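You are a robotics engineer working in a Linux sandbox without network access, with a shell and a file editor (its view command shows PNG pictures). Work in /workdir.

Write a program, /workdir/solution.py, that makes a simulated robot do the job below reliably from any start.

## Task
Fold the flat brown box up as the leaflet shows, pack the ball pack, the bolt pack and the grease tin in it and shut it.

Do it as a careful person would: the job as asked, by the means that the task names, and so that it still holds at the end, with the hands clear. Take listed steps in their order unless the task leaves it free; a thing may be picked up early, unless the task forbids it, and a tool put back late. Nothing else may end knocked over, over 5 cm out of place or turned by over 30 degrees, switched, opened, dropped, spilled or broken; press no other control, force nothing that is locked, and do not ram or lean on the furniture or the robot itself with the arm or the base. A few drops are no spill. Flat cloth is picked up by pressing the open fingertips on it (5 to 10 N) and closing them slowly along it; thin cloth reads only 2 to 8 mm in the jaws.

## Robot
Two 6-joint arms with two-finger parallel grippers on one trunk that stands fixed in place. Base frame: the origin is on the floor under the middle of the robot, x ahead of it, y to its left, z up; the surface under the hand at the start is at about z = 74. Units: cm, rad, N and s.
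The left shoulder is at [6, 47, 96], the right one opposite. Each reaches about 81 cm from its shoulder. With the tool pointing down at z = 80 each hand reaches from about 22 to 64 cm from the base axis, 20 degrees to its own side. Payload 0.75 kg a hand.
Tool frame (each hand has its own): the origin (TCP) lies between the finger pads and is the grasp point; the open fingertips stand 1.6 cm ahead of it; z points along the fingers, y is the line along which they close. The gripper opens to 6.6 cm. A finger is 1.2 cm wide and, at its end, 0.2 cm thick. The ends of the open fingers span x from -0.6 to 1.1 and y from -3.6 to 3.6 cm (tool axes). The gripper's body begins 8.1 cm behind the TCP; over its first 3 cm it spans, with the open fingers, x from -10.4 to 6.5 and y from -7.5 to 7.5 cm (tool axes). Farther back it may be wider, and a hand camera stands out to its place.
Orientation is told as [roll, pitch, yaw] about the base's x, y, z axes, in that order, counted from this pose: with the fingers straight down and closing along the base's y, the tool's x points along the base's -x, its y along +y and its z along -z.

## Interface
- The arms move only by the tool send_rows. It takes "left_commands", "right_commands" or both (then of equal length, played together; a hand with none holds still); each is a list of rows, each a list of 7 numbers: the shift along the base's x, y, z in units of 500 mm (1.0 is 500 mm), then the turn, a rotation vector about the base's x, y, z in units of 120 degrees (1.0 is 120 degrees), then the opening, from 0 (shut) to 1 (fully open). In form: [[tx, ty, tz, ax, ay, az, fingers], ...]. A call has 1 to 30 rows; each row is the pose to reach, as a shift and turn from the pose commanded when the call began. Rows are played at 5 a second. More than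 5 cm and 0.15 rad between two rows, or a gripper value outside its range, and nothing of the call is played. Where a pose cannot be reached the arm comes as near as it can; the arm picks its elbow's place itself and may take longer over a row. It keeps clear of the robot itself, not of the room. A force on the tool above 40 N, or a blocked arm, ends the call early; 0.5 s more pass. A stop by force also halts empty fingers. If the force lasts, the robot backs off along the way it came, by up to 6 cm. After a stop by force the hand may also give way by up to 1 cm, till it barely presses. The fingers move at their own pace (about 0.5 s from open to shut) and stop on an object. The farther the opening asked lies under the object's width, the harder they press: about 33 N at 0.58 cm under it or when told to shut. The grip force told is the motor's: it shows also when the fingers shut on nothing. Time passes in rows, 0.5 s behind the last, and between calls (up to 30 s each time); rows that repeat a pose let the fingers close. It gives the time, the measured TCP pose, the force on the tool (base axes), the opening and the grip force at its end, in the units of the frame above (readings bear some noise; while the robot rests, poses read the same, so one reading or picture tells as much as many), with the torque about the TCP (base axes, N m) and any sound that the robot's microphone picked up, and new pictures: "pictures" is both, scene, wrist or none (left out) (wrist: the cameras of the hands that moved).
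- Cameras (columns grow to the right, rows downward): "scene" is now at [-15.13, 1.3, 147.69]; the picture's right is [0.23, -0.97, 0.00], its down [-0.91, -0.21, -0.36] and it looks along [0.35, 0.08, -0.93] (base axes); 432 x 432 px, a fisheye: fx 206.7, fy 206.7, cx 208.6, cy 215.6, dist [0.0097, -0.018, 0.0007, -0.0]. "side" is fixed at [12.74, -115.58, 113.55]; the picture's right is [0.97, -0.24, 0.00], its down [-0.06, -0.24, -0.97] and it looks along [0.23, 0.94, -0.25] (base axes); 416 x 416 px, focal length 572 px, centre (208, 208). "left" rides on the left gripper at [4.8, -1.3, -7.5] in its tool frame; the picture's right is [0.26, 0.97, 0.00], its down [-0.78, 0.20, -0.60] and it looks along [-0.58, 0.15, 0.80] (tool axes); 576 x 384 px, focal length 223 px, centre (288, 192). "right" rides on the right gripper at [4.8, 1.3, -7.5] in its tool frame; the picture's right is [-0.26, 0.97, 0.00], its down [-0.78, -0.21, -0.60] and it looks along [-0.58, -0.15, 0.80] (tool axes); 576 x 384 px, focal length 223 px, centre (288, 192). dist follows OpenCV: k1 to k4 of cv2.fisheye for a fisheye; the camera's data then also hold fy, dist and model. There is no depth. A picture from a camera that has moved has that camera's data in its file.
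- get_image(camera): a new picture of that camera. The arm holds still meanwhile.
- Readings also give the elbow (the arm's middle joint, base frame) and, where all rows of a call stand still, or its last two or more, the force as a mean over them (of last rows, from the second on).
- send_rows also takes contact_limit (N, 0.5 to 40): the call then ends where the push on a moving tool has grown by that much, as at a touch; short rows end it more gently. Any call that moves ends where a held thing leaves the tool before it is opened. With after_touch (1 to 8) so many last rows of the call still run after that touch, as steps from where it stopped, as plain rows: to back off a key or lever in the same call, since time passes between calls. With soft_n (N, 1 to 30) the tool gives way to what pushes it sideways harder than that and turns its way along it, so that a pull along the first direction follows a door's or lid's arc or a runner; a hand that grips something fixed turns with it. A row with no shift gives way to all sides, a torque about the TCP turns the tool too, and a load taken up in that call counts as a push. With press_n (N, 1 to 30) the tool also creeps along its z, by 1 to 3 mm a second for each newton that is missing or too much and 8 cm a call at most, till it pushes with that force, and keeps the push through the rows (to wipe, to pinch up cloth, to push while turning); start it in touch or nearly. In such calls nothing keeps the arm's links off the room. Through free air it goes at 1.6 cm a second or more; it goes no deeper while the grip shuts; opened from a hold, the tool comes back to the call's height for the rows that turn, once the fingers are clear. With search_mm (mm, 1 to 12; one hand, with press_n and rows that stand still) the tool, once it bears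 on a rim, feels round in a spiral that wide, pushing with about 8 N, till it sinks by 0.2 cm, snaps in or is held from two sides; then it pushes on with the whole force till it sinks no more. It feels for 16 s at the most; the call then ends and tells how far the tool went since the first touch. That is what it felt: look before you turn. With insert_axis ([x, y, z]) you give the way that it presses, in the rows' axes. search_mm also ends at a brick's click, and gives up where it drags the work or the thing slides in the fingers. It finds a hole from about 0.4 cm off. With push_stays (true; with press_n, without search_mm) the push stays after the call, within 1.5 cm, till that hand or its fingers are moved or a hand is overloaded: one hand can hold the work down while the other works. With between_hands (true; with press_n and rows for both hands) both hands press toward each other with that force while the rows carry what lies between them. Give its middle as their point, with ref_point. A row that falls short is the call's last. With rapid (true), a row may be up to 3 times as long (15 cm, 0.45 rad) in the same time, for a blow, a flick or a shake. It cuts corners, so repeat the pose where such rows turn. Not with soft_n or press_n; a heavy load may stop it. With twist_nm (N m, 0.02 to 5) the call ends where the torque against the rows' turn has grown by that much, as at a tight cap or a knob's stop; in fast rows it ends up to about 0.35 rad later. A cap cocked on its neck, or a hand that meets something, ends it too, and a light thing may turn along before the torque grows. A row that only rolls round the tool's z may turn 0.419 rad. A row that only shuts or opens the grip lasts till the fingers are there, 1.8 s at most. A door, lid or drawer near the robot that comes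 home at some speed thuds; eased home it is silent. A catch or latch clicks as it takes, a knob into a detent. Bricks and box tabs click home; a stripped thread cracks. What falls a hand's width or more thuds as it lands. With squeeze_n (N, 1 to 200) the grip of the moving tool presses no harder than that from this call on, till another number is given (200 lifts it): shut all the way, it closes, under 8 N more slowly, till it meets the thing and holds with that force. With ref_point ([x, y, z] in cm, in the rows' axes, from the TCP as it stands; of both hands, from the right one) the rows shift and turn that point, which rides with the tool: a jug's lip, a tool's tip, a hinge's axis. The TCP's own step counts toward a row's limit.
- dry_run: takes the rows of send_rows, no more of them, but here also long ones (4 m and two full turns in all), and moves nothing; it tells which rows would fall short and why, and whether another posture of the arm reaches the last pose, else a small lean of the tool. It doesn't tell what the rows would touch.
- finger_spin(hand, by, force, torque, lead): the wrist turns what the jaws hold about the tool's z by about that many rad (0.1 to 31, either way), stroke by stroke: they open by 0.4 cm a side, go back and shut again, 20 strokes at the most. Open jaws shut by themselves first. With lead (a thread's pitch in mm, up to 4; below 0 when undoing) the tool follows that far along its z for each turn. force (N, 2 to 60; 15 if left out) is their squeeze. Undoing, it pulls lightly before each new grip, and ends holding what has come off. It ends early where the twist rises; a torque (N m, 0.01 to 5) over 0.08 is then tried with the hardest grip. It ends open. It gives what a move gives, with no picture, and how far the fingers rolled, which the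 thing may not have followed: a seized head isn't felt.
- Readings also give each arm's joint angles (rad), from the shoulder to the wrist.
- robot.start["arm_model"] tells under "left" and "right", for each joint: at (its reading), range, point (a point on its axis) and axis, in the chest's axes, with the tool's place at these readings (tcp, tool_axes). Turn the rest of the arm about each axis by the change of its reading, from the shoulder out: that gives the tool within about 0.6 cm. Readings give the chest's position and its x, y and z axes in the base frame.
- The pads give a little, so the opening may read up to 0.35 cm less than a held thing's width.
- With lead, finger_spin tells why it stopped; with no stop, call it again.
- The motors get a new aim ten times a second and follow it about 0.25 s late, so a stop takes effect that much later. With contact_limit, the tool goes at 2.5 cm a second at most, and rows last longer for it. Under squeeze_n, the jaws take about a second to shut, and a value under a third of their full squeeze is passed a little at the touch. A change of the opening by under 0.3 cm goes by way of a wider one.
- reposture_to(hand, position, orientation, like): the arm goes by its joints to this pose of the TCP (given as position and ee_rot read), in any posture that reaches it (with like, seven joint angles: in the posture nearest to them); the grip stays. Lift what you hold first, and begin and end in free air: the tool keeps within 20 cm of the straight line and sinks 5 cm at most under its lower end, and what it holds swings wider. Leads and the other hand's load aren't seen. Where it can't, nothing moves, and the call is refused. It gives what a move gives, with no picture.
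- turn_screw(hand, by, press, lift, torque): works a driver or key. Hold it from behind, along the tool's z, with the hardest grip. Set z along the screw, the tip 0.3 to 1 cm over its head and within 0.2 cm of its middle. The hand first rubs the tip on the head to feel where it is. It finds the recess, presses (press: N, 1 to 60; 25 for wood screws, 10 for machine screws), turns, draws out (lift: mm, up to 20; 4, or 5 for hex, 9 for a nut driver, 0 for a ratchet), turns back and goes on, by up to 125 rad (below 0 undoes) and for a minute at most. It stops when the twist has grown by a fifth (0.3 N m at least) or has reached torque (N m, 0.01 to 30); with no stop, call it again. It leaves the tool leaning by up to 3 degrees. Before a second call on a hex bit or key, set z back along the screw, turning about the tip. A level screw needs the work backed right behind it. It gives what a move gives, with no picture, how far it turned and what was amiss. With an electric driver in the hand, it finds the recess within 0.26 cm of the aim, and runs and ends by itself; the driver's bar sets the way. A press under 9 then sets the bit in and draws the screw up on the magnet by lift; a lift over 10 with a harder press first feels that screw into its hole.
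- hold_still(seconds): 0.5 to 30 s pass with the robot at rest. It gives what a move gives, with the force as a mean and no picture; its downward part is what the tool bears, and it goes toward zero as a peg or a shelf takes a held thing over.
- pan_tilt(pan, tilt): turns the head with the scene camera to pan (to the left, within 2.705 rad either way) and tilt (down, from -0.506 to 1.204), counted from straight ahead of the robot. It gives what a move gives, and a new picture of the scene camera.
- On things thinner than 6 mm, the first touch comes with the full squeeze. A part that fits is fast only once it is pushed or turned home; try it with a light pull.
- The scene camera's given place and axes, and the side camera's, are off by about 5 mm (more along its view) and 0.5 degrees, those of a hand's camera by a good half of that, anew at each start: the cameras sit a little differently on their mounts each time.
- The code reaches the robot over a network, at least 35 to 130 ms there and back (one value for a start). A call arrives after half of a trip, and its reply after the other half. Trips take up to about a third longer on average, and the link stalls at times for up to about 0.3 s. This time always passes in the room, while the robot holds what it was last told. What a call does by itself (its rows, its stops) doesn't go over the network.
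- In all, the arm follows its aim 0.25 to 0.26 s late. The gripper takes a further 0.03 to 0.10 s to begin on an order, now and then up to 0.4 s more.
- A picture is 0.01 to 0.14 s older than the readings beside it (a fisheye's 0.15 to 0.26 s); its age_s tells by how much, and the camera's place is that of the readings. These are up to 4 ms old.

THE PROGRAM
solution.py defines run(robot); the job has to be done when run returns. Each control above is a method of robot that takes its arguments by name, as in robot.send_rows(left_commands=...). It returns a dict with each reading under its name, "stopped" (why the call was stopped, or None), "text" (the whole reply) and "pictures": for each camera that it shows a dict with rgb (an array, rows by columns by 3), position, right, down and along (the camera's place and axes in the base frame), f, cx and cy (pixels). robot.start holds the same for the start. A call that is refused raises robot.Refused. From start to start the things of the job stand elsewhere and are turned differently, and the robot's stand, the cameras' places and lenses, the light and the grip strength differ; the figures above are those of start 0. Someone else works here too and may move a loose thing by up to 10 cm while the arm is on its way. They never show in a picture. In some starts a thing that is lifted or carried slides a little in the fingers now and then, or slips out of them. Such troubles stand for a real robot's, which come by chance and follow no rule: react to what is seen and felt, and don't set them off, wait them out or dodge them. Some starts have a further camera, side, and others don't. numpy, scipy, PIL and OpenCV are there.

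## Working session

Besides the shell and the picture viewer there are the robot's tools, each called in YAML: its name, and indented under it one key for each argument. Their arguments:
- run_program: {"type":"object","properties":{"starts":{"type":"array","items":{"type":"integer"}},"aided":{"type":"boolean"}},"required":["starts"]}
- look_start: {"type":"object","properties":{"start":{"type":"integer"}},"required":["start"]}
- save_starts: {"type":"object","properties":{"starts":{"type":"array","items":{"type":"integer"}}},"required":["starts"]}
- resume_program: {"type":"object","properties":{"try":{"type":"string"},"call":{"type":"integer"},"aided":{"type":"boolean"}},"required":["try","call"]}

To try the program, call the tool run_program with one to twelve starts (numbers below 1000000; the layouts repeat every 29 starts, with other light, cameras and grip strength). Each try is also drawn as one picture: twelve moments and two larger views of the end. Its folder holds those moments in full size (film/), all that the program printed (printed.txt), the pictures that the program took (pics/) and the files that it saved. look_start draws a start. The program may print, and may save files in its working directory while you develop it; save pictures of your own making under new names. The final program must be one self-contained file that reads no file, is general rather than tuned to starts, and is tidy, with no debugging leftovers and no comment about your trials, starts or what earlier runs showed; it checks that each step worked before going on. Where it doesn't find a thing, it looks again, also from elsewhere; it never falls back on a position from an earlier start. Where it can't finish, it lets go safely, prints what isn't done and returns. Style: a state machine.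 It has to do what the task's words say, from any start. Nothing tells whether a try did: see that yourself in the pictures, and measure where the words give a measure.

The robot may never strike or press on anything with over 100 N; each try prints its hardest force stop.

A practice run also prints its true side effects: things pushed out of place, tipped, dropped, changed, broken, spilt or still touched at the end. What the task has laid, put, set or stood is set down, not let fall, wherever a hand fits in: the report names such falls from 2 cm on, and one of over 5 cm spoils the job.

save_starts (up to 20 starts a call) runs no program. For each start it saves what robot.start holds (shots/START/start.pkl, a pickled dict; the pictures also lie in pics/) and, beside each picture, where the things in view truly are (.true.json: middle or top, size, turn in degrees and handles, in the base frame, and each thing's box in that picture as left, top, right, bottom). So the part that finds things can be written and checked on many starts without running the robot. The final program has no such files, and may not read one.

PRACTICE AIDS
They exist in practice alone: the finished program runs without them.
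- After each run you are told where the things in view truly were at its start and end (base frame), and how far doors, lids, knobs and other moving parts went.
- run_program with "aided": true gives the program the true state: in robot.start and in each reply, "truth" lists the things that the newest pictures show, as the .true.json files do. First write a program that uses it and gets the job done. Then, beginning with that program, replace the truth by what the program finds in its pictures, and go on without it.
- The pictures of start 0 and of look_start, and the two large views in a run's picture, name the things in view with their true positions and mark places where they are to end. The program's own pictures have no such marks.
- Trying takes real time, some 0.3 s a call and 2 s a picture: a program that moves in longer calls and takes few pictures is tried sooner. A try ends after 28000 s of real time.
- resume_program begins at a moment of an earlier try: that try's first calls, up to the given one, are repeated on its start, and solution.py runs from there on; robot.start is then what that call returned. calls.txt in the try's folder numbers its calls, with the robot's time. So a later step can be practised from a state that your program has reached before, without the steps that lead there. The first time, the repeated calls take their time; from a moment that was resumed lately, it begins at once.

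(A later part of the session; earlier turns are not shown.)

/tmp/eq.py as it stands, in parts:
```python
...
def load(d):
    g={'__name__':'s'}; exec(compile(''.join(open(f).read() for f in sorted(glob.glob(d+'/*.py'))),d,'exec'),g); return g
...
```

View /workdir/v/end069.png

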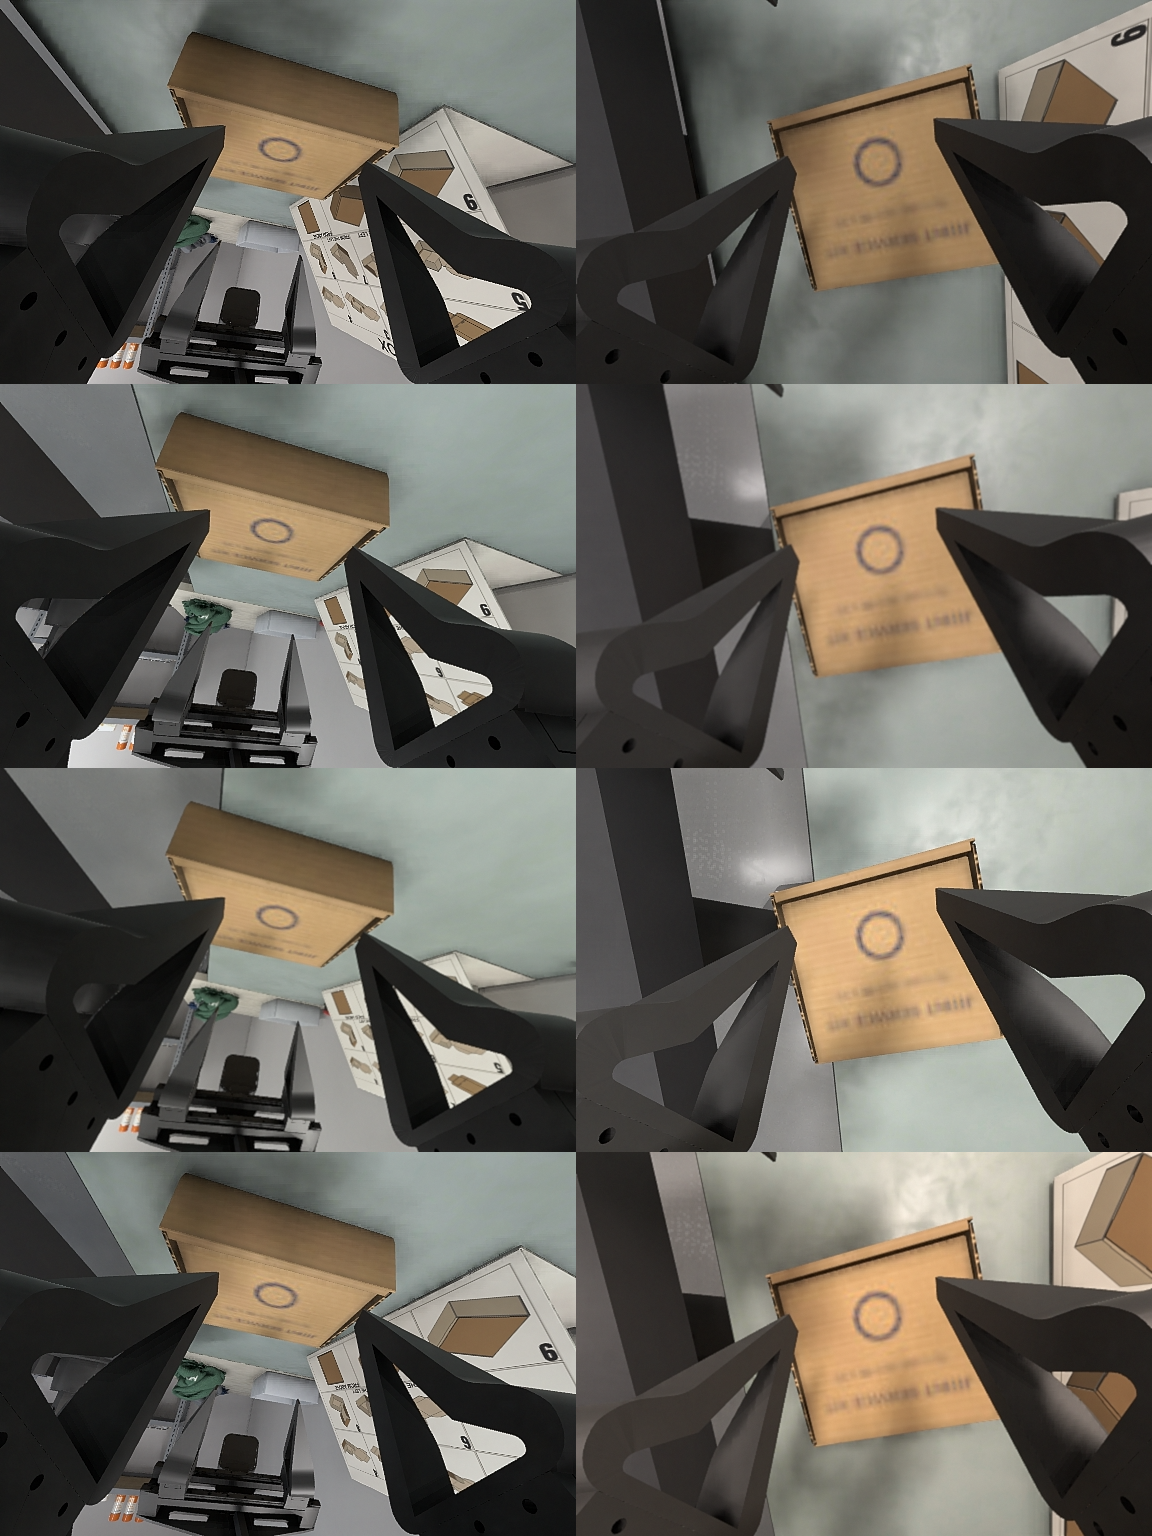

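View /workdir/v/l2.png

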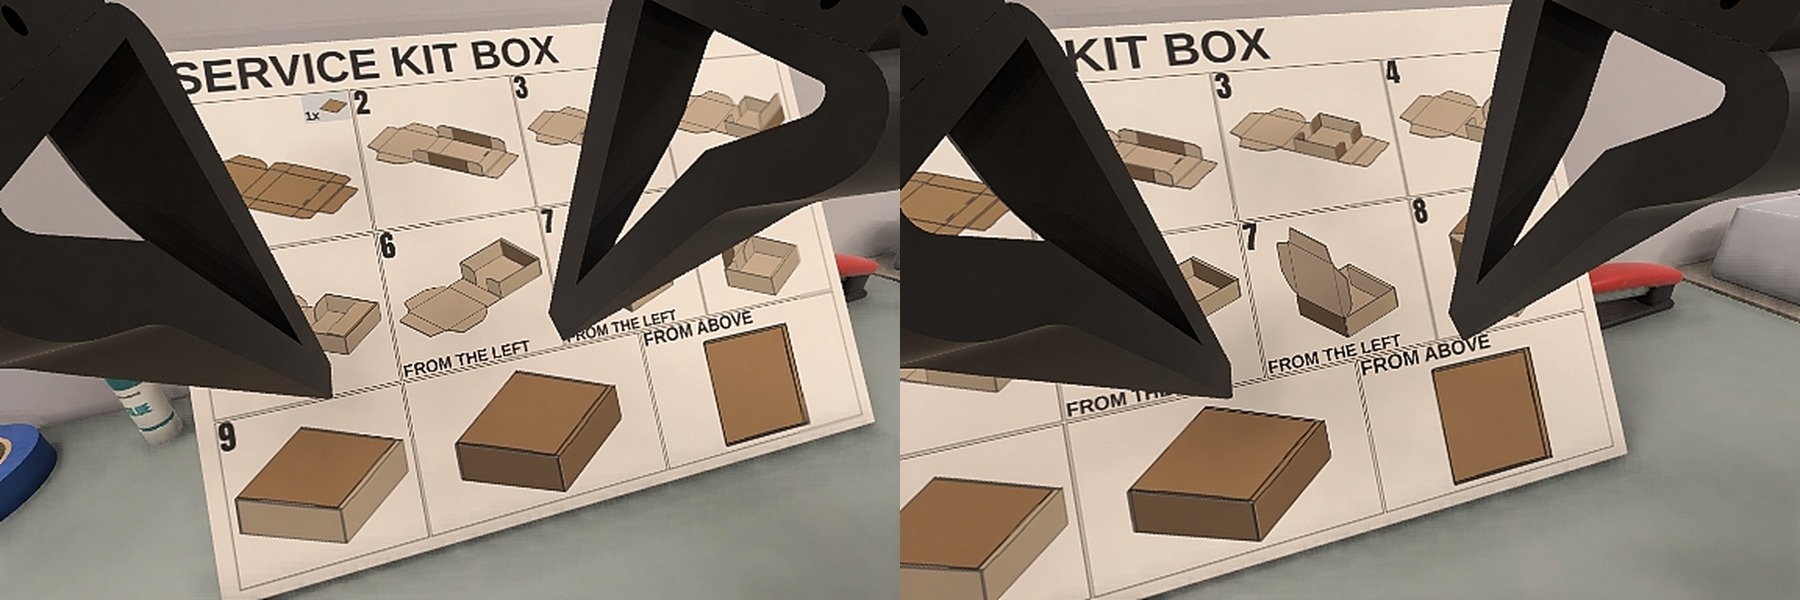

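```bash
cd /workdir; ls dev; cat dev/mk.py; cat dev/harness.py; cat dev/full.py
```

```text
base.py
box.py
clear.py
e1.py
e10.py
e11.py
e12.py
e13.py
e14.py
e15.py
e16.py
e17.py
e18.py
e19.py
e2.py
e20.py
e21.py
e22.py
e23.py
e24.py
e25.py
e26.py
e27.py
e3.py
e30.py
e31.py
e32.py
e4.py
e5.py
e6.py
e7.py
e8.py
e9.py
fake.py
flatfit.py
full.py
gauge.py
harness.py
hid.py
itemeval.py
items_sheet.py
itemset.py
kin.py
lagfit.py
lay.py
lf.sh
lg.sh
lidv.py
loc.py
loc2.py
lt.sh
mk.py
ov.py
pic.py
plans.py
pry.py
pry2.py
pry3.py
sm.sh
t1.py
t2.py
tab.py
import sys,glob,pickle,base64
# mk.py exp.py [run call]   builds the dev solution.py ;  mk.py final  builds the real one
src=''.join(open(f).read() for f in sorted(glob.glob('/workdir/src/*.py')))
if sys.argv[1]=='final':
    open('/workdir/solution.py','w').write(src); sys.exit()
blob=None
if len(sys.argv)>2:
    d=glob.glob(f'/workdir/runs/{sys.argv[2]}*')[0]; f=open(d+'/states.pkl','rb'); have=[]
    try:
        while True:
            s=pickle.load(f); have.append(s['n'])
            if s['n']==int(sys.argv[3]): blob=base64.b64encode(pickle.dumps(s)).decode()
    except EOFError: pass
    assert blob, have
    print('resume',d.replace('/workdir/',''),sys.argv[3])
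out=src+'\n'+open('/workdir/dev/harness.py').read()+f'\nSAVED={blob!r}\n'+open(sys.argv[1]).read()
compile(out,'solution.py','exec')
open('/workdir/solution.py','w').write(out)
# ---------------------------------------------------------------- DEV HARNESS
import pickle, base64, json, time
LOG = open('log.txt', 'a')
def log(*a): print(*a, file=LOG, flush=True)
def f2(v, n=2): return '[' + ' '.join(f'{x:.{n}f}' for x in np.ravel(v)) + ']'
TRUE_NAME = {'back wall': 'back wall', 'right back ear': 'near back ear', 'left back ear': 'far back ear', 'right front ear': 'near front ear', 'left front ear': 'far front ear', 'right side': 'near side', 'left side': 'far side', 'lid': 'lid', 'right lid wing': 'near wing', 'left lid wing': 'far wing', 'front wall': 'front wall', 'wall top': 'wall top', 'inner wall': 'inner wall', 'lid flap': 'flap'}
def short(n): return {"far wing":"FWG","near wing":"NWG"}.get(n) or ("".join(w[0] for w in n.split()).upper() if " " in n else n)
class DEV: n = 0; truth = {}; job = None; angles = {}; clock = 0; hist = []; state = ''
class DevRobot:
    def __init__(s, robot):
        s._r = robot; s.start = robot.start; s.Refused = robot.Refused; s._truth(robot.start)
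    def _truth(s, r):
        DEV.clock = r.get('clock', DEV.clock)
        for t in r.get('truth') or []:
            n = t['name'].replace('flat brown box ', ''); DEV.truth[n] = t
            if n in TRUE_NAME: DEV.angles[TRUE_NAME[n]] = t['now']
    def __getattr__(s, name):
        f = getattr(s._r, name)
        def call(**k):
            dump()
            if name == 'send_rows' and DEV.state in FILM: k['pictures'] = 'wrist'
            try: r = f(**k)
            except s._r.Refused as e:
                log(DEV.n, 'REFUSED', name, e); raise
            DEV.n += 1; s._truth(r)
            for l in r['text'].split('\n'):
                if l.strip() and not l.startswith(('clock', 'left_', 'right_', 'chest', 'head', 'left joints', 'right joints', 'truth', 'taken', 'stops so far')): log(DEV.n, '  !', l[:260])
            return r
        return call
def plain(o):
    if isinstance(o, Goal): return ('Goal', o.__dict__)
    if isinstance(o, Table): return ('Table', {k: (v[:1, :1] if k == 'points' else np.packbits(v) if k == 'cluttered' else v) for k, v in o.__dict__.items()})
    if isinstance(o, Item): return None
    if isinstance(o, list) and o and isinstance(o[0], Item): return ('Items', [{k: v for k, v in i.__dict__.items() if k != 'tint'} for i in o])
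    return o
def state():
    j = DEV.job; g = j.rig
    return dict(n=DEV.n, clicks=g.clicks, state=DEV.state, arms={h: {k: plain(v) for k, v in a.__dict__.items()} for h, a in g.arms.items()},
                box={k: v for k, v in g.box.__dict__.items() if k != 'arms'}, truth=DEV.truth, angles=DEV.angles,
                job={k: plain(v) for k, v in j.__dict__.items() if k not in ('rig', 'box', 'arms', 'robot')})
PENDING = {}
def dump():
    if DEV.job is not None and DEV.n in PENDING:
        with open('states.pkl', 'ab') as f: pickle.dump(PENDING.pop(DEV.n), f)
def mark():
    if DEV.job is not None: PENDING[DEV.n] = pickle.loads(pickle.dumps(state()))
def restore(j, blob):
    s = pickle.loads(base64.b64decode(blob)); DEV.n = s['n']; DEV.truth = s['truth']; DEV.angles = s['angles']; j.rig.clicks = s.get('clicks', 0)
    def un(v):
        if not (isinstance(v, tuple) and len(v) == 2 and isinstance(v[0], str)): return v
        if v[0] == 'Goal': return Goal(**v[1])
        if v[0] == 'Table': t = Table.__new__(Table); t.__dict__.update(v[1]); xs, ys = np.arange(14, 76, .4), np.arange(-50, 56, .4); t.points = np.stack(np.broadcast_arrays(xs[:, None], ys[None], TABLE), -1); t.cluttered = np.unpackbits(t.cluttered)[:len(xs) * len(ys)].reshape(len(xs), -1) > 0; return t
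        if v[0] == 'Items':
            out = things_to_pack()
            for i, d in zip(out, v[1]): i.__dict__.update({k: w for k, w in d.items() if k != 'berth'})
            return out
        return v
    for h, d in s['arms'].items(): j.rig.arms[h].__dict__.update({k: un(v) for k, v in d.items()})
    j.rig.box.__dict__.update(s['box']); j.__dict__.update({k: un(v) for k, v in s['job'].items()})
def status():
    b = DEV.job.rig.box; t = DEV.truth.get('flat brown box'); o = f'est{f2(b.x[:2],1)} {np.degrees(b.x[2]):.1f}'
    if t: o += f" T{f2(t['centre'],1)} {t['yaw']%360-180:.0f}" + (f" tilt{t['tilt']}" if t['tilt'] else '')
    for c in CREASES:
        if abs(b.angle(c)) > 2 or abs(DEV.angles.get(c, 0)) > 2: o += f" {short(c)}={b.angle(c):.0f}" + (f"/{DEV.angles[c]:.0f}" if c in DEV.angles else '')
    return o
_move = Rig.move
def move(self, paths, *a, **k):
    try: return _move(self, paths, *a, **k)
    except Trouble as e:
        log(DEV.n, 'STOP', e); raise
    finally:
        o = f'{DEV.n} t={DEV.clock:.0f}'
        for h in (HANDS if VERBOSE > 1 else paths):
            arm = self.arms[h]; B = self.box.axes; p, R = arm.true_tip()
            o += f" |{h[0]} {f2(self.tip(h))} d{f2((p-arm.goal.tip)@B)} e{np.degrees(np.linalg.norm(rotvec(R@arm.goal.rotation.T))):.1f} F{f2(arm.force@B,0)} w{arm.width:.2f}"
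        log(o); mark()
        if DEV.state in FILM: log('     ', status())
Rig.move = move
_update = Tracker.update
def update(self, view, *a, **k):
    r = _update(self, view, *a, **k)
    if DEV.job is not None: log(DEV.n, 'see', view.name, r, status()); mark()
    return r
Tracker.update = update
_wait = Rig.wait
def wait(self, s): _wait(self, s); mark()
Rig.wait = wait
_view = Rig.view
def view(self, c):
    v = _view(self, c); mark(); return v
Rig.view = view
VERBOSE = 1
_find = Item.find
def find(self, *a, **k):
    r = _find(self, *a, **k); t = DEV.truth.get(self.name)
    if r: log(DEV.n, 'item', self.name, f2(self.centre[:2], 1), self.yaw, *((f2(t['centre'], 1), (t['yaw'] + 90) % 180 - 90) if t else ())); mark()
    return r
Item.find = find
def peek(cam='scene'):
    DEV.job.rig.view(cam); log(DEV.n, 'peek', cam, status())
def traced(cls, name, label):
    f = getattr(cls, name)
    def g(self, *a, **k):
        r = f(self, *a, **k); log(DEV.n, label, *[x for x in a if isinstance(x, (str, dict, int, float))], '->', round(float(r), 2)); return r
    setattr(cls, name, g)
traced(Tracker, 'favours', 'favours'); traced(Job, 'pry', 'pry'); traced(Hinge, 'angle', 'hinge'); traced(Tracker, 'search', 'search')
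_survey = Job.survey
def survey(self):
    _survey(self); t = self.table; log(DEV.n, 'TABLE near %.1f left %.1f leaflet %.1f' % (t.near, t.left, t.leaflet))
Job.survey = survey
_slide = Job.slide
def slide(self, *a):
    log(DEV.n, 'SLIDE', f2(a[1:], 1)); _slide(self, *a); log(DEV.n, 'SLID', status())
Job.slide = slide
_carry = Job.carry
def carry(self, item, place, rotation):
    log(DEV.n, 'CARRY', item.name, f2(item.centre[:2], 1), item.yaw, self.grip_for(item), '->', f2(place[:2], 1)); _carry(self, item, place, rotation)
Job.carry = carry
_init = Job.__init__
def init(self, robot):
    _init(self, robot); DEV.job = self
    if SAVED: restore(self, SAVED)
Job.__init__ = init
_states_of = states_of
def states_of(job):
    states = _states_of(job); order = list(states); skip = set(order[:order.index(BEGIN)]) if BEGIN else set()
    def wrap(name, action):
        def f():
            if name in skip: skip.discard(name); return
            if name == UNTIL: raise KeyboardInterrupt
            DEV.state = name; mark(); log('==', name, DEV.n, f't={DEV.clock:.0f}')
            if name in BEFORE: BEFORE.pop(name)(job)
            try: action()
            except Trouble as e: log('== TROUBLE', name, DEV.n, e); raise
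            if PEEK and not FAKE: peek('scene')
        return f
    return {n: (wrap(n, a), b) for n, (a, b) in states.items()}
_run = run
def run(robot):
    try:
        if 'experiment' in globals(): experiment(Job(DevRobot(robot)))
        else: _run(DevRobot(robot))
    except KeyboardInterrupt: pass
    except Exception:
        import traceback; log(traceback.format_exc())
    finally: dump(); log('END', DEV.n, f't={DEV.clock:.0f}', status())
FILM = (); FAKE = False; BEGIN = UNTIL = None; PEEK = True; BEFORE = {}
def sync(*names):
    """dev only: take crease angles from the truth"""
    for c in names or CREASES:
        if c in DEV.angles: DEV.job.box.expect(c, DEV.angles[c], 3 if abs(DEV.angles[c]) > 1 else 0.2)
    mark()
pass
```

```bash
cd /workdir; mkdir -p keep; cp solution.py keep/solution_069.py; cp -r src keep/src_069
cat dev/fake.py; cat dev/clear.py; python3 - <<'E'
import pickle,glob
s=pickle.load(open(sorted(glob.glob('/workdir/shots/*/start.pkl'))[0],'rb'))
for j in s['arm_model']['right']['joints'] if 'joints' in s['arm_model']['right'] else s['arm_model']['right'].items(): print(j)
E
```

```text
# runs solution.py against an ideal kinematic robot (no vision, no checks): code slips, reach, joint limits, clearances
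import pickle,sys,os,numpy as np,tempfile,json,glob
from scipy.spatial import cKDTree
from scipy.spatial.transform import Rotation
N=sys.argv[1] if len(sys.argv)>1 else '2'
S=pickle.load(open(f'/workdir/shots/{N}/start.pkl','rb'))
T={x['name']:x for x in json.load(open(glob.glob(f'/workdir/shots/{N}/pics/*scene.true.json')[0]))['things']}
src=open('/workdir/solution.py').read(); os.chdir(tempfile.mkdtemp()); g={'__name__':'solution'}; exec(compile(src,'solution.py','exec'),g)
vec,matrix,TIP=g['vec'],g['matrix'],g['TIP']
def grid(x,y,h,d=0.9):
    G=np.meshgrid(*[np.linspace(a,b,max(2,int((b-a)/d)+1)) for a,b in (x,y,h)]); return np.stack([G[0].ravel(),G[1].ravel(),1.55-G[2].ravel()],1)
BODY=np.vstack([grid((-2.5,2.5),(-7.6,7.6),(8.7,11.2)),grid((4,6.2),(-2.5,2.5),(8.6,10.8)),grid((-11.5,-3),(-2.3,2.3),(11.5,15.5)),grid((-3,3),(-3,3),(11,24))])
def cloud(w):
    P=[BODY]
    for h in np.arange(0,8.7,0.8):
        t=min(h/6.2,1)
        for s in (-1,1): P.append(grid((-0.15-2.7*t,0.9+1.95*t),sorted((s*(w/2+0.4*t),s*(w/2+0.2+2.5*t))),(h,h)))
    return np.vstack(P)
LO=np.array([-3.05,-1.81,0.25,-3.05,-1.83,-3.05]); HI=np.array([3.05,1.22,3.1,3.05,2.2,3.05])
class R:
    class Refused(Exception): pass
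    start=S; t=0
    def __init__(s):
        s.A={h:g['Arm'](h,S) for h in g['HANDS']}; s.P={h:[a.command.tip,a.command.rotation,a.q,6.6] for h,a in s.A.items()}; s.saved()
    def saved(s):
        if g['SAVED']:
            import base64
            for h,d in pickle.loads(base64.b64decode(g['SAVED']))['arms'].items(): s.P[h]=[d['command'][1]['tip'],d['command'][1]['rotation'],d['q'],6.6]
    def __getattr__(s,n):
        def f(**k):
            O={h:list(p) for h,p in s.P.items()}; warn={}; rows=[k.get(h+'_commands') for h in O]; cnt=max(len(r or []) for r in rows)
            s.t+=cnt*0.2+0.6+k.get('seconds',0)
            for i in range(cnt):
                for h,r in zip(O,rows):
                    if not r: continue
                    a=np.vstack([np.zeros(7),r]); assert len(r)<=30 and np.linalg.norm(np.diff(a[:,:3],axis=0),axis=1).max()<0.1
                    p=O[h][0]+50*np.array(r[i][:3]); Rm=matrix(np.radians(120)*np.array(r[i][3:6]))@O[h][1]; q=s.A[h].inverse(p,Rm,s.P[h][2]); s.P[h]=[p,Rm,q,r[i][6]*6.6]
                    reach=np.linalg.norm(p-20*Rm[:,2]-vec(6,47*s.A[h].side,96))
                    if reach>58.5: warn[h+' reach']=max(warn.get(h+' reach',0),round(reach,1))
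                    if (q<LO+0.1).any() or (q>HI-0.1).any(): warn[h+' joints']=np.round(np.degrees(q))
                    if abs(q[4])<0.4: warn[h+' q5']=min(warn.get(h+' q5',99),round(abs(np.degrees(q[4]))))
                if i%2==0 or i==cnt-1:
                    C={h:p[0]+cloud(p[3])@p[1].T for h,p in s.P.items()}
                    gap=cKDTree(C['left']).query(C['right'])[0].min()
                    if gap<2.5: warn['gap']=min(warn.get('gap',9),round(gap,1))
                    for h,P in C.items():
                        pl=np.min(np.hypot(np.maximum(P[:,0]-18,0),np.maximum(P[:,2]-83.3,0))); low=P[:len(BODY),2].min()-74
                        if pl<1.5: warn[h+' plate']=min(warn.get(h+' plate',9),round(pl,1))
                        B=g['DEV'].job.box; Rr,Sh=B.poses(); pts=np.vstack([np.einsum('nij,nj->ni',Rr[k],p)+Sh[k] for p,k in((g['FACE_POINTS'],g['FACE_PANELS']),(g['EDGE_POINTS'],g['EDGE_PANELS']))])
                        d,ix=cKDTree(pts).query(P[:len(BODY)])
                        if d.min()<1.5: warn[h+' box '+g['NAMES'][np.r_[g['FACE_PANELS'],g['EDGE_PANELS']][ix[d.argmin()]]]]=round(d.min(),1)
                        for nm,Q in ((h+' leaflet',P),('card leaflet',pts)):
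                            if leaf(Q)<1.0: warn[nm]=min(warn.get(nm,9),round(leaf(Q),1))
                        if low<2.8: warn[h+' low']=min(warn.get(h+' low',9),round(low,1))
            if warn: g['log']('WARN',g['DEV'].n+1,*[f'{k}={v}' for k,v in warn.items()])
            r=dict(S); r['text']=''; r['stopped']=None; r['clock']=s.t
            for h,(p,Rm,q,w) in s.P.items():
                r[h+'_position']=p; r[h+'_ee_rot']=Rotation.from_matrix(Rm@g['TOOL_DOWN']).as_euler('xyz'); r[h+'_joint angles']=np.insert(q,2,0)
                r[h+'_grip_width']=w if w>0.1 else HELD[0]
            return r
        return f
g['Arm'].give=lambda s,q,p:(np.zeros(6),np.zeros(6))
NL={0:(25,39),1:(25,39),2:(25,44),3:(25,44),4:(20,34),5:(20,34),6:(20,39),7:(30,39),8:(20,34),9:(20,49),10:(25,34),11:(25,39),12:(25,39),13:(30,44),14:(20,34),15:(20,34),16:(20,34),17:(30,44),18:(30,44),19:(20,34),20:(30,29),21:(25,34),22:(30,39),23:(20,34),24:(15,39),25:(20,44),26:(20,34),27:(25,29),28:(20,44)}
NEAR,LEFT=NL[int(N)]
def tinit(s,c):
    xs,ys=np.arange(14,76,.4),np.arange(-50,56,.4); s.points=np.stack(np.broadcast_arrays(xs[:,None],ys[None],74.),-1); s.near,s.left,s.leaflet=max(NEAR,22),LEFT,NEAR+35
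    s.cluttered=np.linalg.norm(s.points-(NEAR+47,LEFT-10,74),axis=-1)<5.5; s.aside=min(s.left-3.6,27.2)
g['Table'].__init__=tinit
def leaf(P):
    P=P[(P[:,1]>LEFT-74)&(P[:,1]<LEFT-32)&(P[:,2]<100.5)]
    return 9 if not len(P) else ((NEAR+35-P[:,0])*0.819+(P[:,2]-74)*0.574).min()
HELD=[0.28]; g['Arm'].learn=lambda s:None; g['require']=lambda *a,**k:None
g['Tracker'].locate=lambda s,v:1; g['Tracker'].update=lambda s,v:1; g['Tracker'].favours=lambda s,*a:1; g['Tracker'].find_mount=lambda s,v:True
_s=g['Tracker'].search
def search(s,v,t,st): return _s(s,v,t,st) if len(t)>60 else 1
g['Tracker'].search=search
_loc=g['Job'].slide
def find(s,*a,**k):
    if s.centre is None: s.centre=vec(*T[s.name]['centre'][:2],74); s.yaw=T[s.name]['yaw']
    HELD[0]=s.size[int(not g['DEV'].job.grip_for(s)[2])]; return True
g['Item'].find=find
_aim=g['Arm'].aim
def aim(s,goal): s.lag=np.zeros(6); return _aim(s,goal)
g['Arm'].aim=aim
g['Job'].pry=(lambda p:lambda s,*a:0*p(s,*a))(g['Job'].pry); g['FAKE']=True; g['Hinge'].angle=lambda s:180
g['run'](R()); t=open('log.txt').read(); i=t.find('Traceback')
import re
if len(sys.argv)>2: print(t)
else:
    cur={}
    for l in t.split('\n'):
        if l.startswith('WARN'):
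            for k,v in re.findall(r'([a-z][a-z0-9 ]*)=(\[[^]]*\]|[-0-9.]+)',l.split(' ',2)[2]):
                cur[k]=v if v[0]=='[' else (max if 'reach' in k else min)(float(v),cur.get(k,float(v)))
        elif l.startswith(('==','END')):
            print(' ',*[f'{k}={v}' for k,v in cur.items()],end='\n' if cur else ''); cur={}; print(l[:60],end=';')
    print()
if i>=0: print(t[i:])
# offline pose checks: reach, wrist, clearance between the hands, to the plate and table
import pickle,glob
from scipy.spatial import cKDTree
exec(''.join(open(f).read() for f in sorted(glob.glob('/workdir/src/[a-d]*.py'))))
S=pickle.load(open('/workdir/shots/10/start.pkl','rb')); ARMS={h:Arm(h,S) for h in HANDS}
def grid(x,y,h,d=0.6):
    g=np.meshgrid(*[np.linspace(a,b,max(2,int((b-a)/d)+1)) for a,b in (x,y,h)]); return np.stack([g[0].ravel(),g[1].ravel(),1.55-g[2].ravel()],1)
def cloud(w):
    P=[grid((-2.5,2.5),(-7.6,7.6),(8.7,11.2)),grid((4,6.2),(-2.5,2.5),(8.6,10.8)),grid((-11.5,-3),(-2.3,2.3),(11.5,15.5)),grid((-3,3),(-3,3),(11,24))]
    for h in np.arange(0,8.7,0.4):
        t=min(h/6.2,1); 
        for s in (-1,1):
            P.append(grid((-0.15-2.7*t,0.9+1.95*t),sorted((s*(w/2+0.4*t),s*(w/2+0.2+2.5*t))),(h,h),0.4))
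    return np.vstack(P)
def world(g): return g.tip+(cloud(g.width)-TIP)@g.rotation.T
def check(tag,place,**goals):
    o=tag; C={}
    for h,(tip,R,*w) in goals.items():
        g=Goal(vec(*place,TABLE)+tip,R,w[0] if w else OPEN); a=ARMS[h]; q=vec(0.9,0.6,1.2,0,1.2,0.9)
        for k in range(1,11):
            s=Goal(a.forward(vec(0.9,0.6,1.2,0,1.2,0.9))[0],TOOL_DOWN,OPEN).toward(g,k/10); q=a.inverse(s.tip-s.rotation@TIP,s.rotation,q)
        at,_,_,J=a.forward(q); C[h]=P=world(g)
        plate=np.min(np.hypot(np.maximum(P[:,0]-18,0),np.maximum(P[:,2]-83.3,0)))
        o+=f" |{h[0]} reach{np.linalg.norm(J[4]-J[0]):.0f} err{np.linalg.norm(at-g.tip+R@TIP):.1f} q{np.round(np.degrees(q[3:])).astype(int)} plate{plate:.1f} low{np.sort(P[np.linalg.norm(P-g.tip,axis=1)>8,2])[0]-TABLE:.1f}"
    if len(C)==2: o+=f" | gap {cKDTree(C['left']).query(C['right'])[0].min():.1f}"
    print(o)
if __name__=='__main__':
    H=hand_axes
    for yl in (-90,90):
      for yr in (-90,90):
        check(f'far pry {yl} {yr}',(38.5,-5),left=(vec(-1,6,0),H(yl,30)),right=(vec(11,-4,0),H(yr,-20)))
        check(f'far over {yl} {yr}',(38.5,-5),left=(vec(-1,6,0),H(yl,30)),right=(vec(2,-4,0.6),H(yr,-20)))
    check('near pry',(39.3,-5),left=(vec(1,6,0),H(-90,30)),right=(vec(-11.2,-4,0),H(90,-20,-3)))
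    check('near pry',(39.3,-5),left=(vec(1,6,0),H(-90,30)),right=(vec(-11.2,-4,0),H(-90,-20,-3)))
('at', [0.94073, 0.44872, 0.0, 1.18246, 0.00087, 1.53327, 0.93305])
('range', [[-3.05433, 3.05433], [-1.81514, 1.22173], [0.0, 0.0], [0.03491, 3.10669], [-3.05433, 3.05433], [-1.8326, 2.19911], [-3.05433, 3.05433]])
('point', [[6.0, -47.0, -4.81], [6.0, -47.0, 0.0], [6.0, -47.0, 0.0], [16.83, -32.15, 24.45], [28.59, -16.02, 23.24], [34.47, -7.95, 22.64], [34.32, -8.14, 12.17]])
('axis', [[0.0, 0.0, 1.0], [-0.808, 0.5891, 0.0], [0.0, 0.0, 0.0], [-0.808, 0.5891, 0.0], [0.5881, 0.8066, -0.0604], [-0.808, 0.5892, 0.0008], [-0.0142, -0.018, -0.9997]])
('slides', [False, False, False, False, False, False, False])
('tcp', [34.19, -8.31, 2.67])
('tool_axes', [[-0.9999, -0.0067, 0.0135], [-0.007, 0.9998, -0.0179], [-0.0134, -0.018, -0.9997]])
```

```bash
cd /workdir; d=runs/067_start58; grep -n "^==" $d/log.txt; awk '/== raise the lid/,/== pack the ball/' $d/log.txt | cut -c1-210; cat sheet.py; cat dev/pic.py
```

```text
1:== find the box 0 t=0
13:== clear the way 9 t=13
43:== fold up the far side 32 t=56
108:== fold up the near side 79 t=128
155:== fold in the back ears 108 t=178
178:== clear the way again 134 t=241
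184:== fold in the front ears 137 t=244
218:== fold up the front wall 172 t=316
243:== roll the front wall over the ears 192 t=357
250:== lock its tabs 198 t=372
268:== fold the far wing 213 t=395
329:== fold the near wing 258 t=464
370:== fold the flap 284 t=510
412:== raise the lid 311 t=556
441:== pack the ball pack 336 t=614
458:== pack the bolt pack 351 t=637
477:== pack the grease tin 368 t=661
494:== tip the lid over 383 t=683
508:== tuck in the wings 397 t=714
521:== tuck in the flap 410 t=737
531:== press the lid shut 419 t=752
537:== take the hands away and see that it stays shut 425 t=767
== raise the lid 311 t=556
311 SLIDE [37.5 5.0]
312 t=560 |l [0.14 2.07 2.07] d[0.14 0.07 0.15] e0.1 F[0 -1 2] w6.60 |r [-0.10 -20.00 1.96] d[-0.10 0.00 0.09] e0.4 F[1 1 2] w6.60
314 see left 1 est[39.4 11.0] 1.3 T[39.4 10.7 74.2] 2 FS=91/90 NS=90/90 FFE=89/90 NFE=90/90 FBE=85/85 NBE=85/84 FW=90/90 WT=90/89 IW=90/90 FWG=64/64 NWG=67/67 flap=86/86
314 see right 1 est[39.4 11.0] 1.5 T[39.4 10.7 74.2] 2 FS=91/90 NS=90/90 FFE=89/90 NFE=90/90 FBE=85/85 NBE=85/84 FW=90/90 WT=90/89 IW=90/90 FWG=64/64 NWG=67/67 flap=84/86
315 t=563 |l [-0.09 2.11 0.36] d[-0.09 0.11 -0.05] e0.2 F[0 1 6] w6.60 |r [0.10 -19.92 0.29] d[0.10 0.08 -0.08] e0.1 F[-2 -2 8] w6.60
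316 t=565 |l [-1.82 -3.39 0.35] d[0.18 0.36 -0.06] e1.1 F[-3 8 10] w6.60 |r [-2.50 -25.80 0.29] d[0.03 -0.06 -0.08] e0.4 F[3 4 7] w6.61
317 t=567 |l [-0.17 2.13 8.40] d[-0.12 -0.02 -0.02] e0.4 F[2 -0 -2] w6.60 |r [0.17 -19.89 8.23] d[0.18 -0.04 -0.14] e0.3 F[-0 -0 -4] w6.59
320 see left 1 est[37.7 5.7] -0.1 T[38.0 5.6 74.1] 0 FS=91/90 NS=90/90 FFE=89/90 NFE=90/90 FBE=85/85 NBE=85/84 FW=90/90 WT=90/89 IW=90/90 FWG=64/64 NWG=67/67 flap=85/85
320 see right 1 est[37.7 5.6] -0.1 T[38.0 5.6 74.1] 0 FS=91/90 NS=90/90 FFE=89/90 NFE=90/90 FBE=85/85 NBE=85/84 FW=89/90 WT=90/89 IW=90/90 FWG=64/64 NWG=67/67 flap=86/85
320 see scene 1 est[37.8 5.6] -0.2 T[38.0 5.6 74.1] 0 FS=92/90 NS=90/90 FFE=89/90 NFE=90/90 FBE=85/85 NBE=85/84 FW=90/90 WT=90/89 IW=90/90 FWG=64/64 NWG=67/67 flap=86/85
320 SLID est[37.8 5.6] -0.2 T[38.0 5.6 74.1] 0 FS=92/90 NS=90/90 FFE=89/90 NFE=90/90 FBE=85/85 NBE=85/84 FW=90/90 WT=90/89 IW=90/90 FWG=64/64 NWG=67/67 flap=86/85
321 t=574 |l [-0.07 2.04 1.69] d[-0.07 0.04 -0.09] e0.3 F[-2 1 1] w0.00 |r [0.01 -28.80 6.40] d[0.01 0.09 0.06] e0.3 F[1 0 2] w4.00
322 see right 1 est[37.7 5.6] 0.0 T[38.0 5.6 74.1] 0 FS=92/90 NS=90/90 FFE=89/90 NFE=90/90 FBE=85/85 NBE=85/84 FW=90/90 WT=90/89 IW=90/90 FWG=64/64 NWG=67/67 flap=86/85
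323 t=576 |l [-0.18 2.21 0.20] d[-0.21 0.20 -0.08] e0.8 F[-1 -0 15] w0.00 |r [-0.09 -28.87 2.30] d[-0.09 0.02 -0.04] e0.3 F[1 1 2] w4.00
324 t=577 |r [-0.10 -28.87 2.26] d[-0.10 0.03 -0.08] e0.1 F[-1 1 1] w0.18
326 t=586 |r [0.51 -24.62 13.52] d[0.51 -0.50 -0.04] e1.1 F[-5 -2 -4] w0.18
327 t=588 |r [0.26 -28.16 6.75] d[0.26 -0.17 0.15] e0.5 F[6 4 -3] w0.17
328 t=589 |r [0.10 -28.18 6.62] d[0.10 -0.19 0.03] e0.2 F[5 4 -2] w3.98
329 t=593 |r [0.11 -27.66 2.78] d[0.11 0.02 0.09] e0.2 F[-1 -2 2] w6.62
330 t=597 |r [-0.18 -18.01 15.81] d[-0.18 -0.11 -0.10] e0.5 F[1 -1 -4] w6.63
331 t=601 |r [-0.30 -3.42 20.39] d[-0.30 0.07 -0.14] e0.4 F[-5 -7 -2] w6.62
333 t=612 |r [-0.01 -27.40 19.86] d[-0.01 0.04 -0.03] e0.3 F[5 3 -1] w6.62
334 favours {'back wall': 15.600000000000001, 'lid': 0.8} {'back wall': 3.9000000000000004, 'lid': 0.2} -> 0.88
334 favours {'back wall': 27.299999999999997, 'lid': 1.4} {'back wall': 15.600000000000001, 'lid': 0.8} -> 0.97
334 favours {'back wall': 39, 'lid': 2} {'back wall': 27.299999999999997, 'lid': 1.4} -> 0.97
334 see right 1 est[37.7 5.5] 0.9 T[38.1 5.4 74.1] 1 FS=92/90 NS=90/90 FFE=89/90 NFE=90/90 FBE=85/86 NBE=85/86 FW=90/90 WT=90/89 IW=90/90 BW=41/41 lid=0/10 FWG=63/64 NWG=67/67 flap=86/83
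335 t=614 |l [-0.07 2.08 10.46] d[-0.14 -0.02 0.18] e0.4 F[1 -1 -4] w0.00
336 peek scene est[37.7 5.5] 0.9 T[38.1 5.4 74.1] 1 FS=92/90 NS=90/90 FFE=89/90 NFE=90/90 FBE=85/86 NBE=85/86 FW=90/90 WT=90/89 IW=90/90 BW=41/41 FWG=63/64 NWG=67/67 flap=86/83
== pack the ball pack 336 t=614
import sys,glob
from PIL import Image, ImageDraw
import numpy as np
# sheet.py run cols width name[:l,t,r,b] ...
d=glob.glob(f'/workdir/runs/{sys.argv[1]}*')[0]; cols=int(sys.argv[2]); w=int(sys.argv[3])
ims=[]
for a in sys.argv[4:]:
    n,*c=a.split(':')
    for p in sorted(glob.glob(f'{d}/pics/{n}*.png') or glob.glob(f'{d}/{n}*.png')):
        im=Image.open(p).convert('RGB')
        if c: im=im.crop(tuple(map(int,c[0].split(','))))
        if 'left' in p or 'right' in p: im=im.rotate(180)
        im=im.resize((w,int(w*im.size[1]/im.size[0])),Image.LANCZOS)
        im=Image.fromarray((255*(np.array(im)/255.)**0.75).astype(np.uint8))
        ImageDraw.Draw(im).text((3,3),p.split('/')[-1][:-4],fill=(255,255,0)); ims.append(im)
rows=[ims[i:i+cols] for i in range(0,len(ims),cols)]
H=sum(max(i.size[1] for i in r) for r in rows); W=Image.new('RGB',(cols*w,H)); y=0
for r in rows:
    for k,i in enumerate(r): W.paste(i,(k*w,y))
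    y+=max(i.size[1] for i in r)
W.save('/workdir/v/o.png')
# pic.py RUN call... -> picture number prefix of the picture(s) taken at that call (runs without FILM)
import sys,glob
def mapping(d):
    calls=[l.split() for l in open(d+'/calls.txt')]
    shots=[int(c[0]) for c in calls if c[-1] in('get_image','pan_tilt')]
    names=[p.split('/')[-1][:-4] for p in sorted(glob.glob(d+'/pics/*.png')) if not p.split('/')[-1].startswith('000')]
    return dict(zip(shots,names)) if len(shots)==len(names) else print('mismatch',len(shots),len(names))
if __name__=='__main__':
    m=mapping(glob.glob(f'/workdir/runs/{sys.argv[1]}*')[0]); print(*[m[int(c)] for c in sys.argv[2:]])
```

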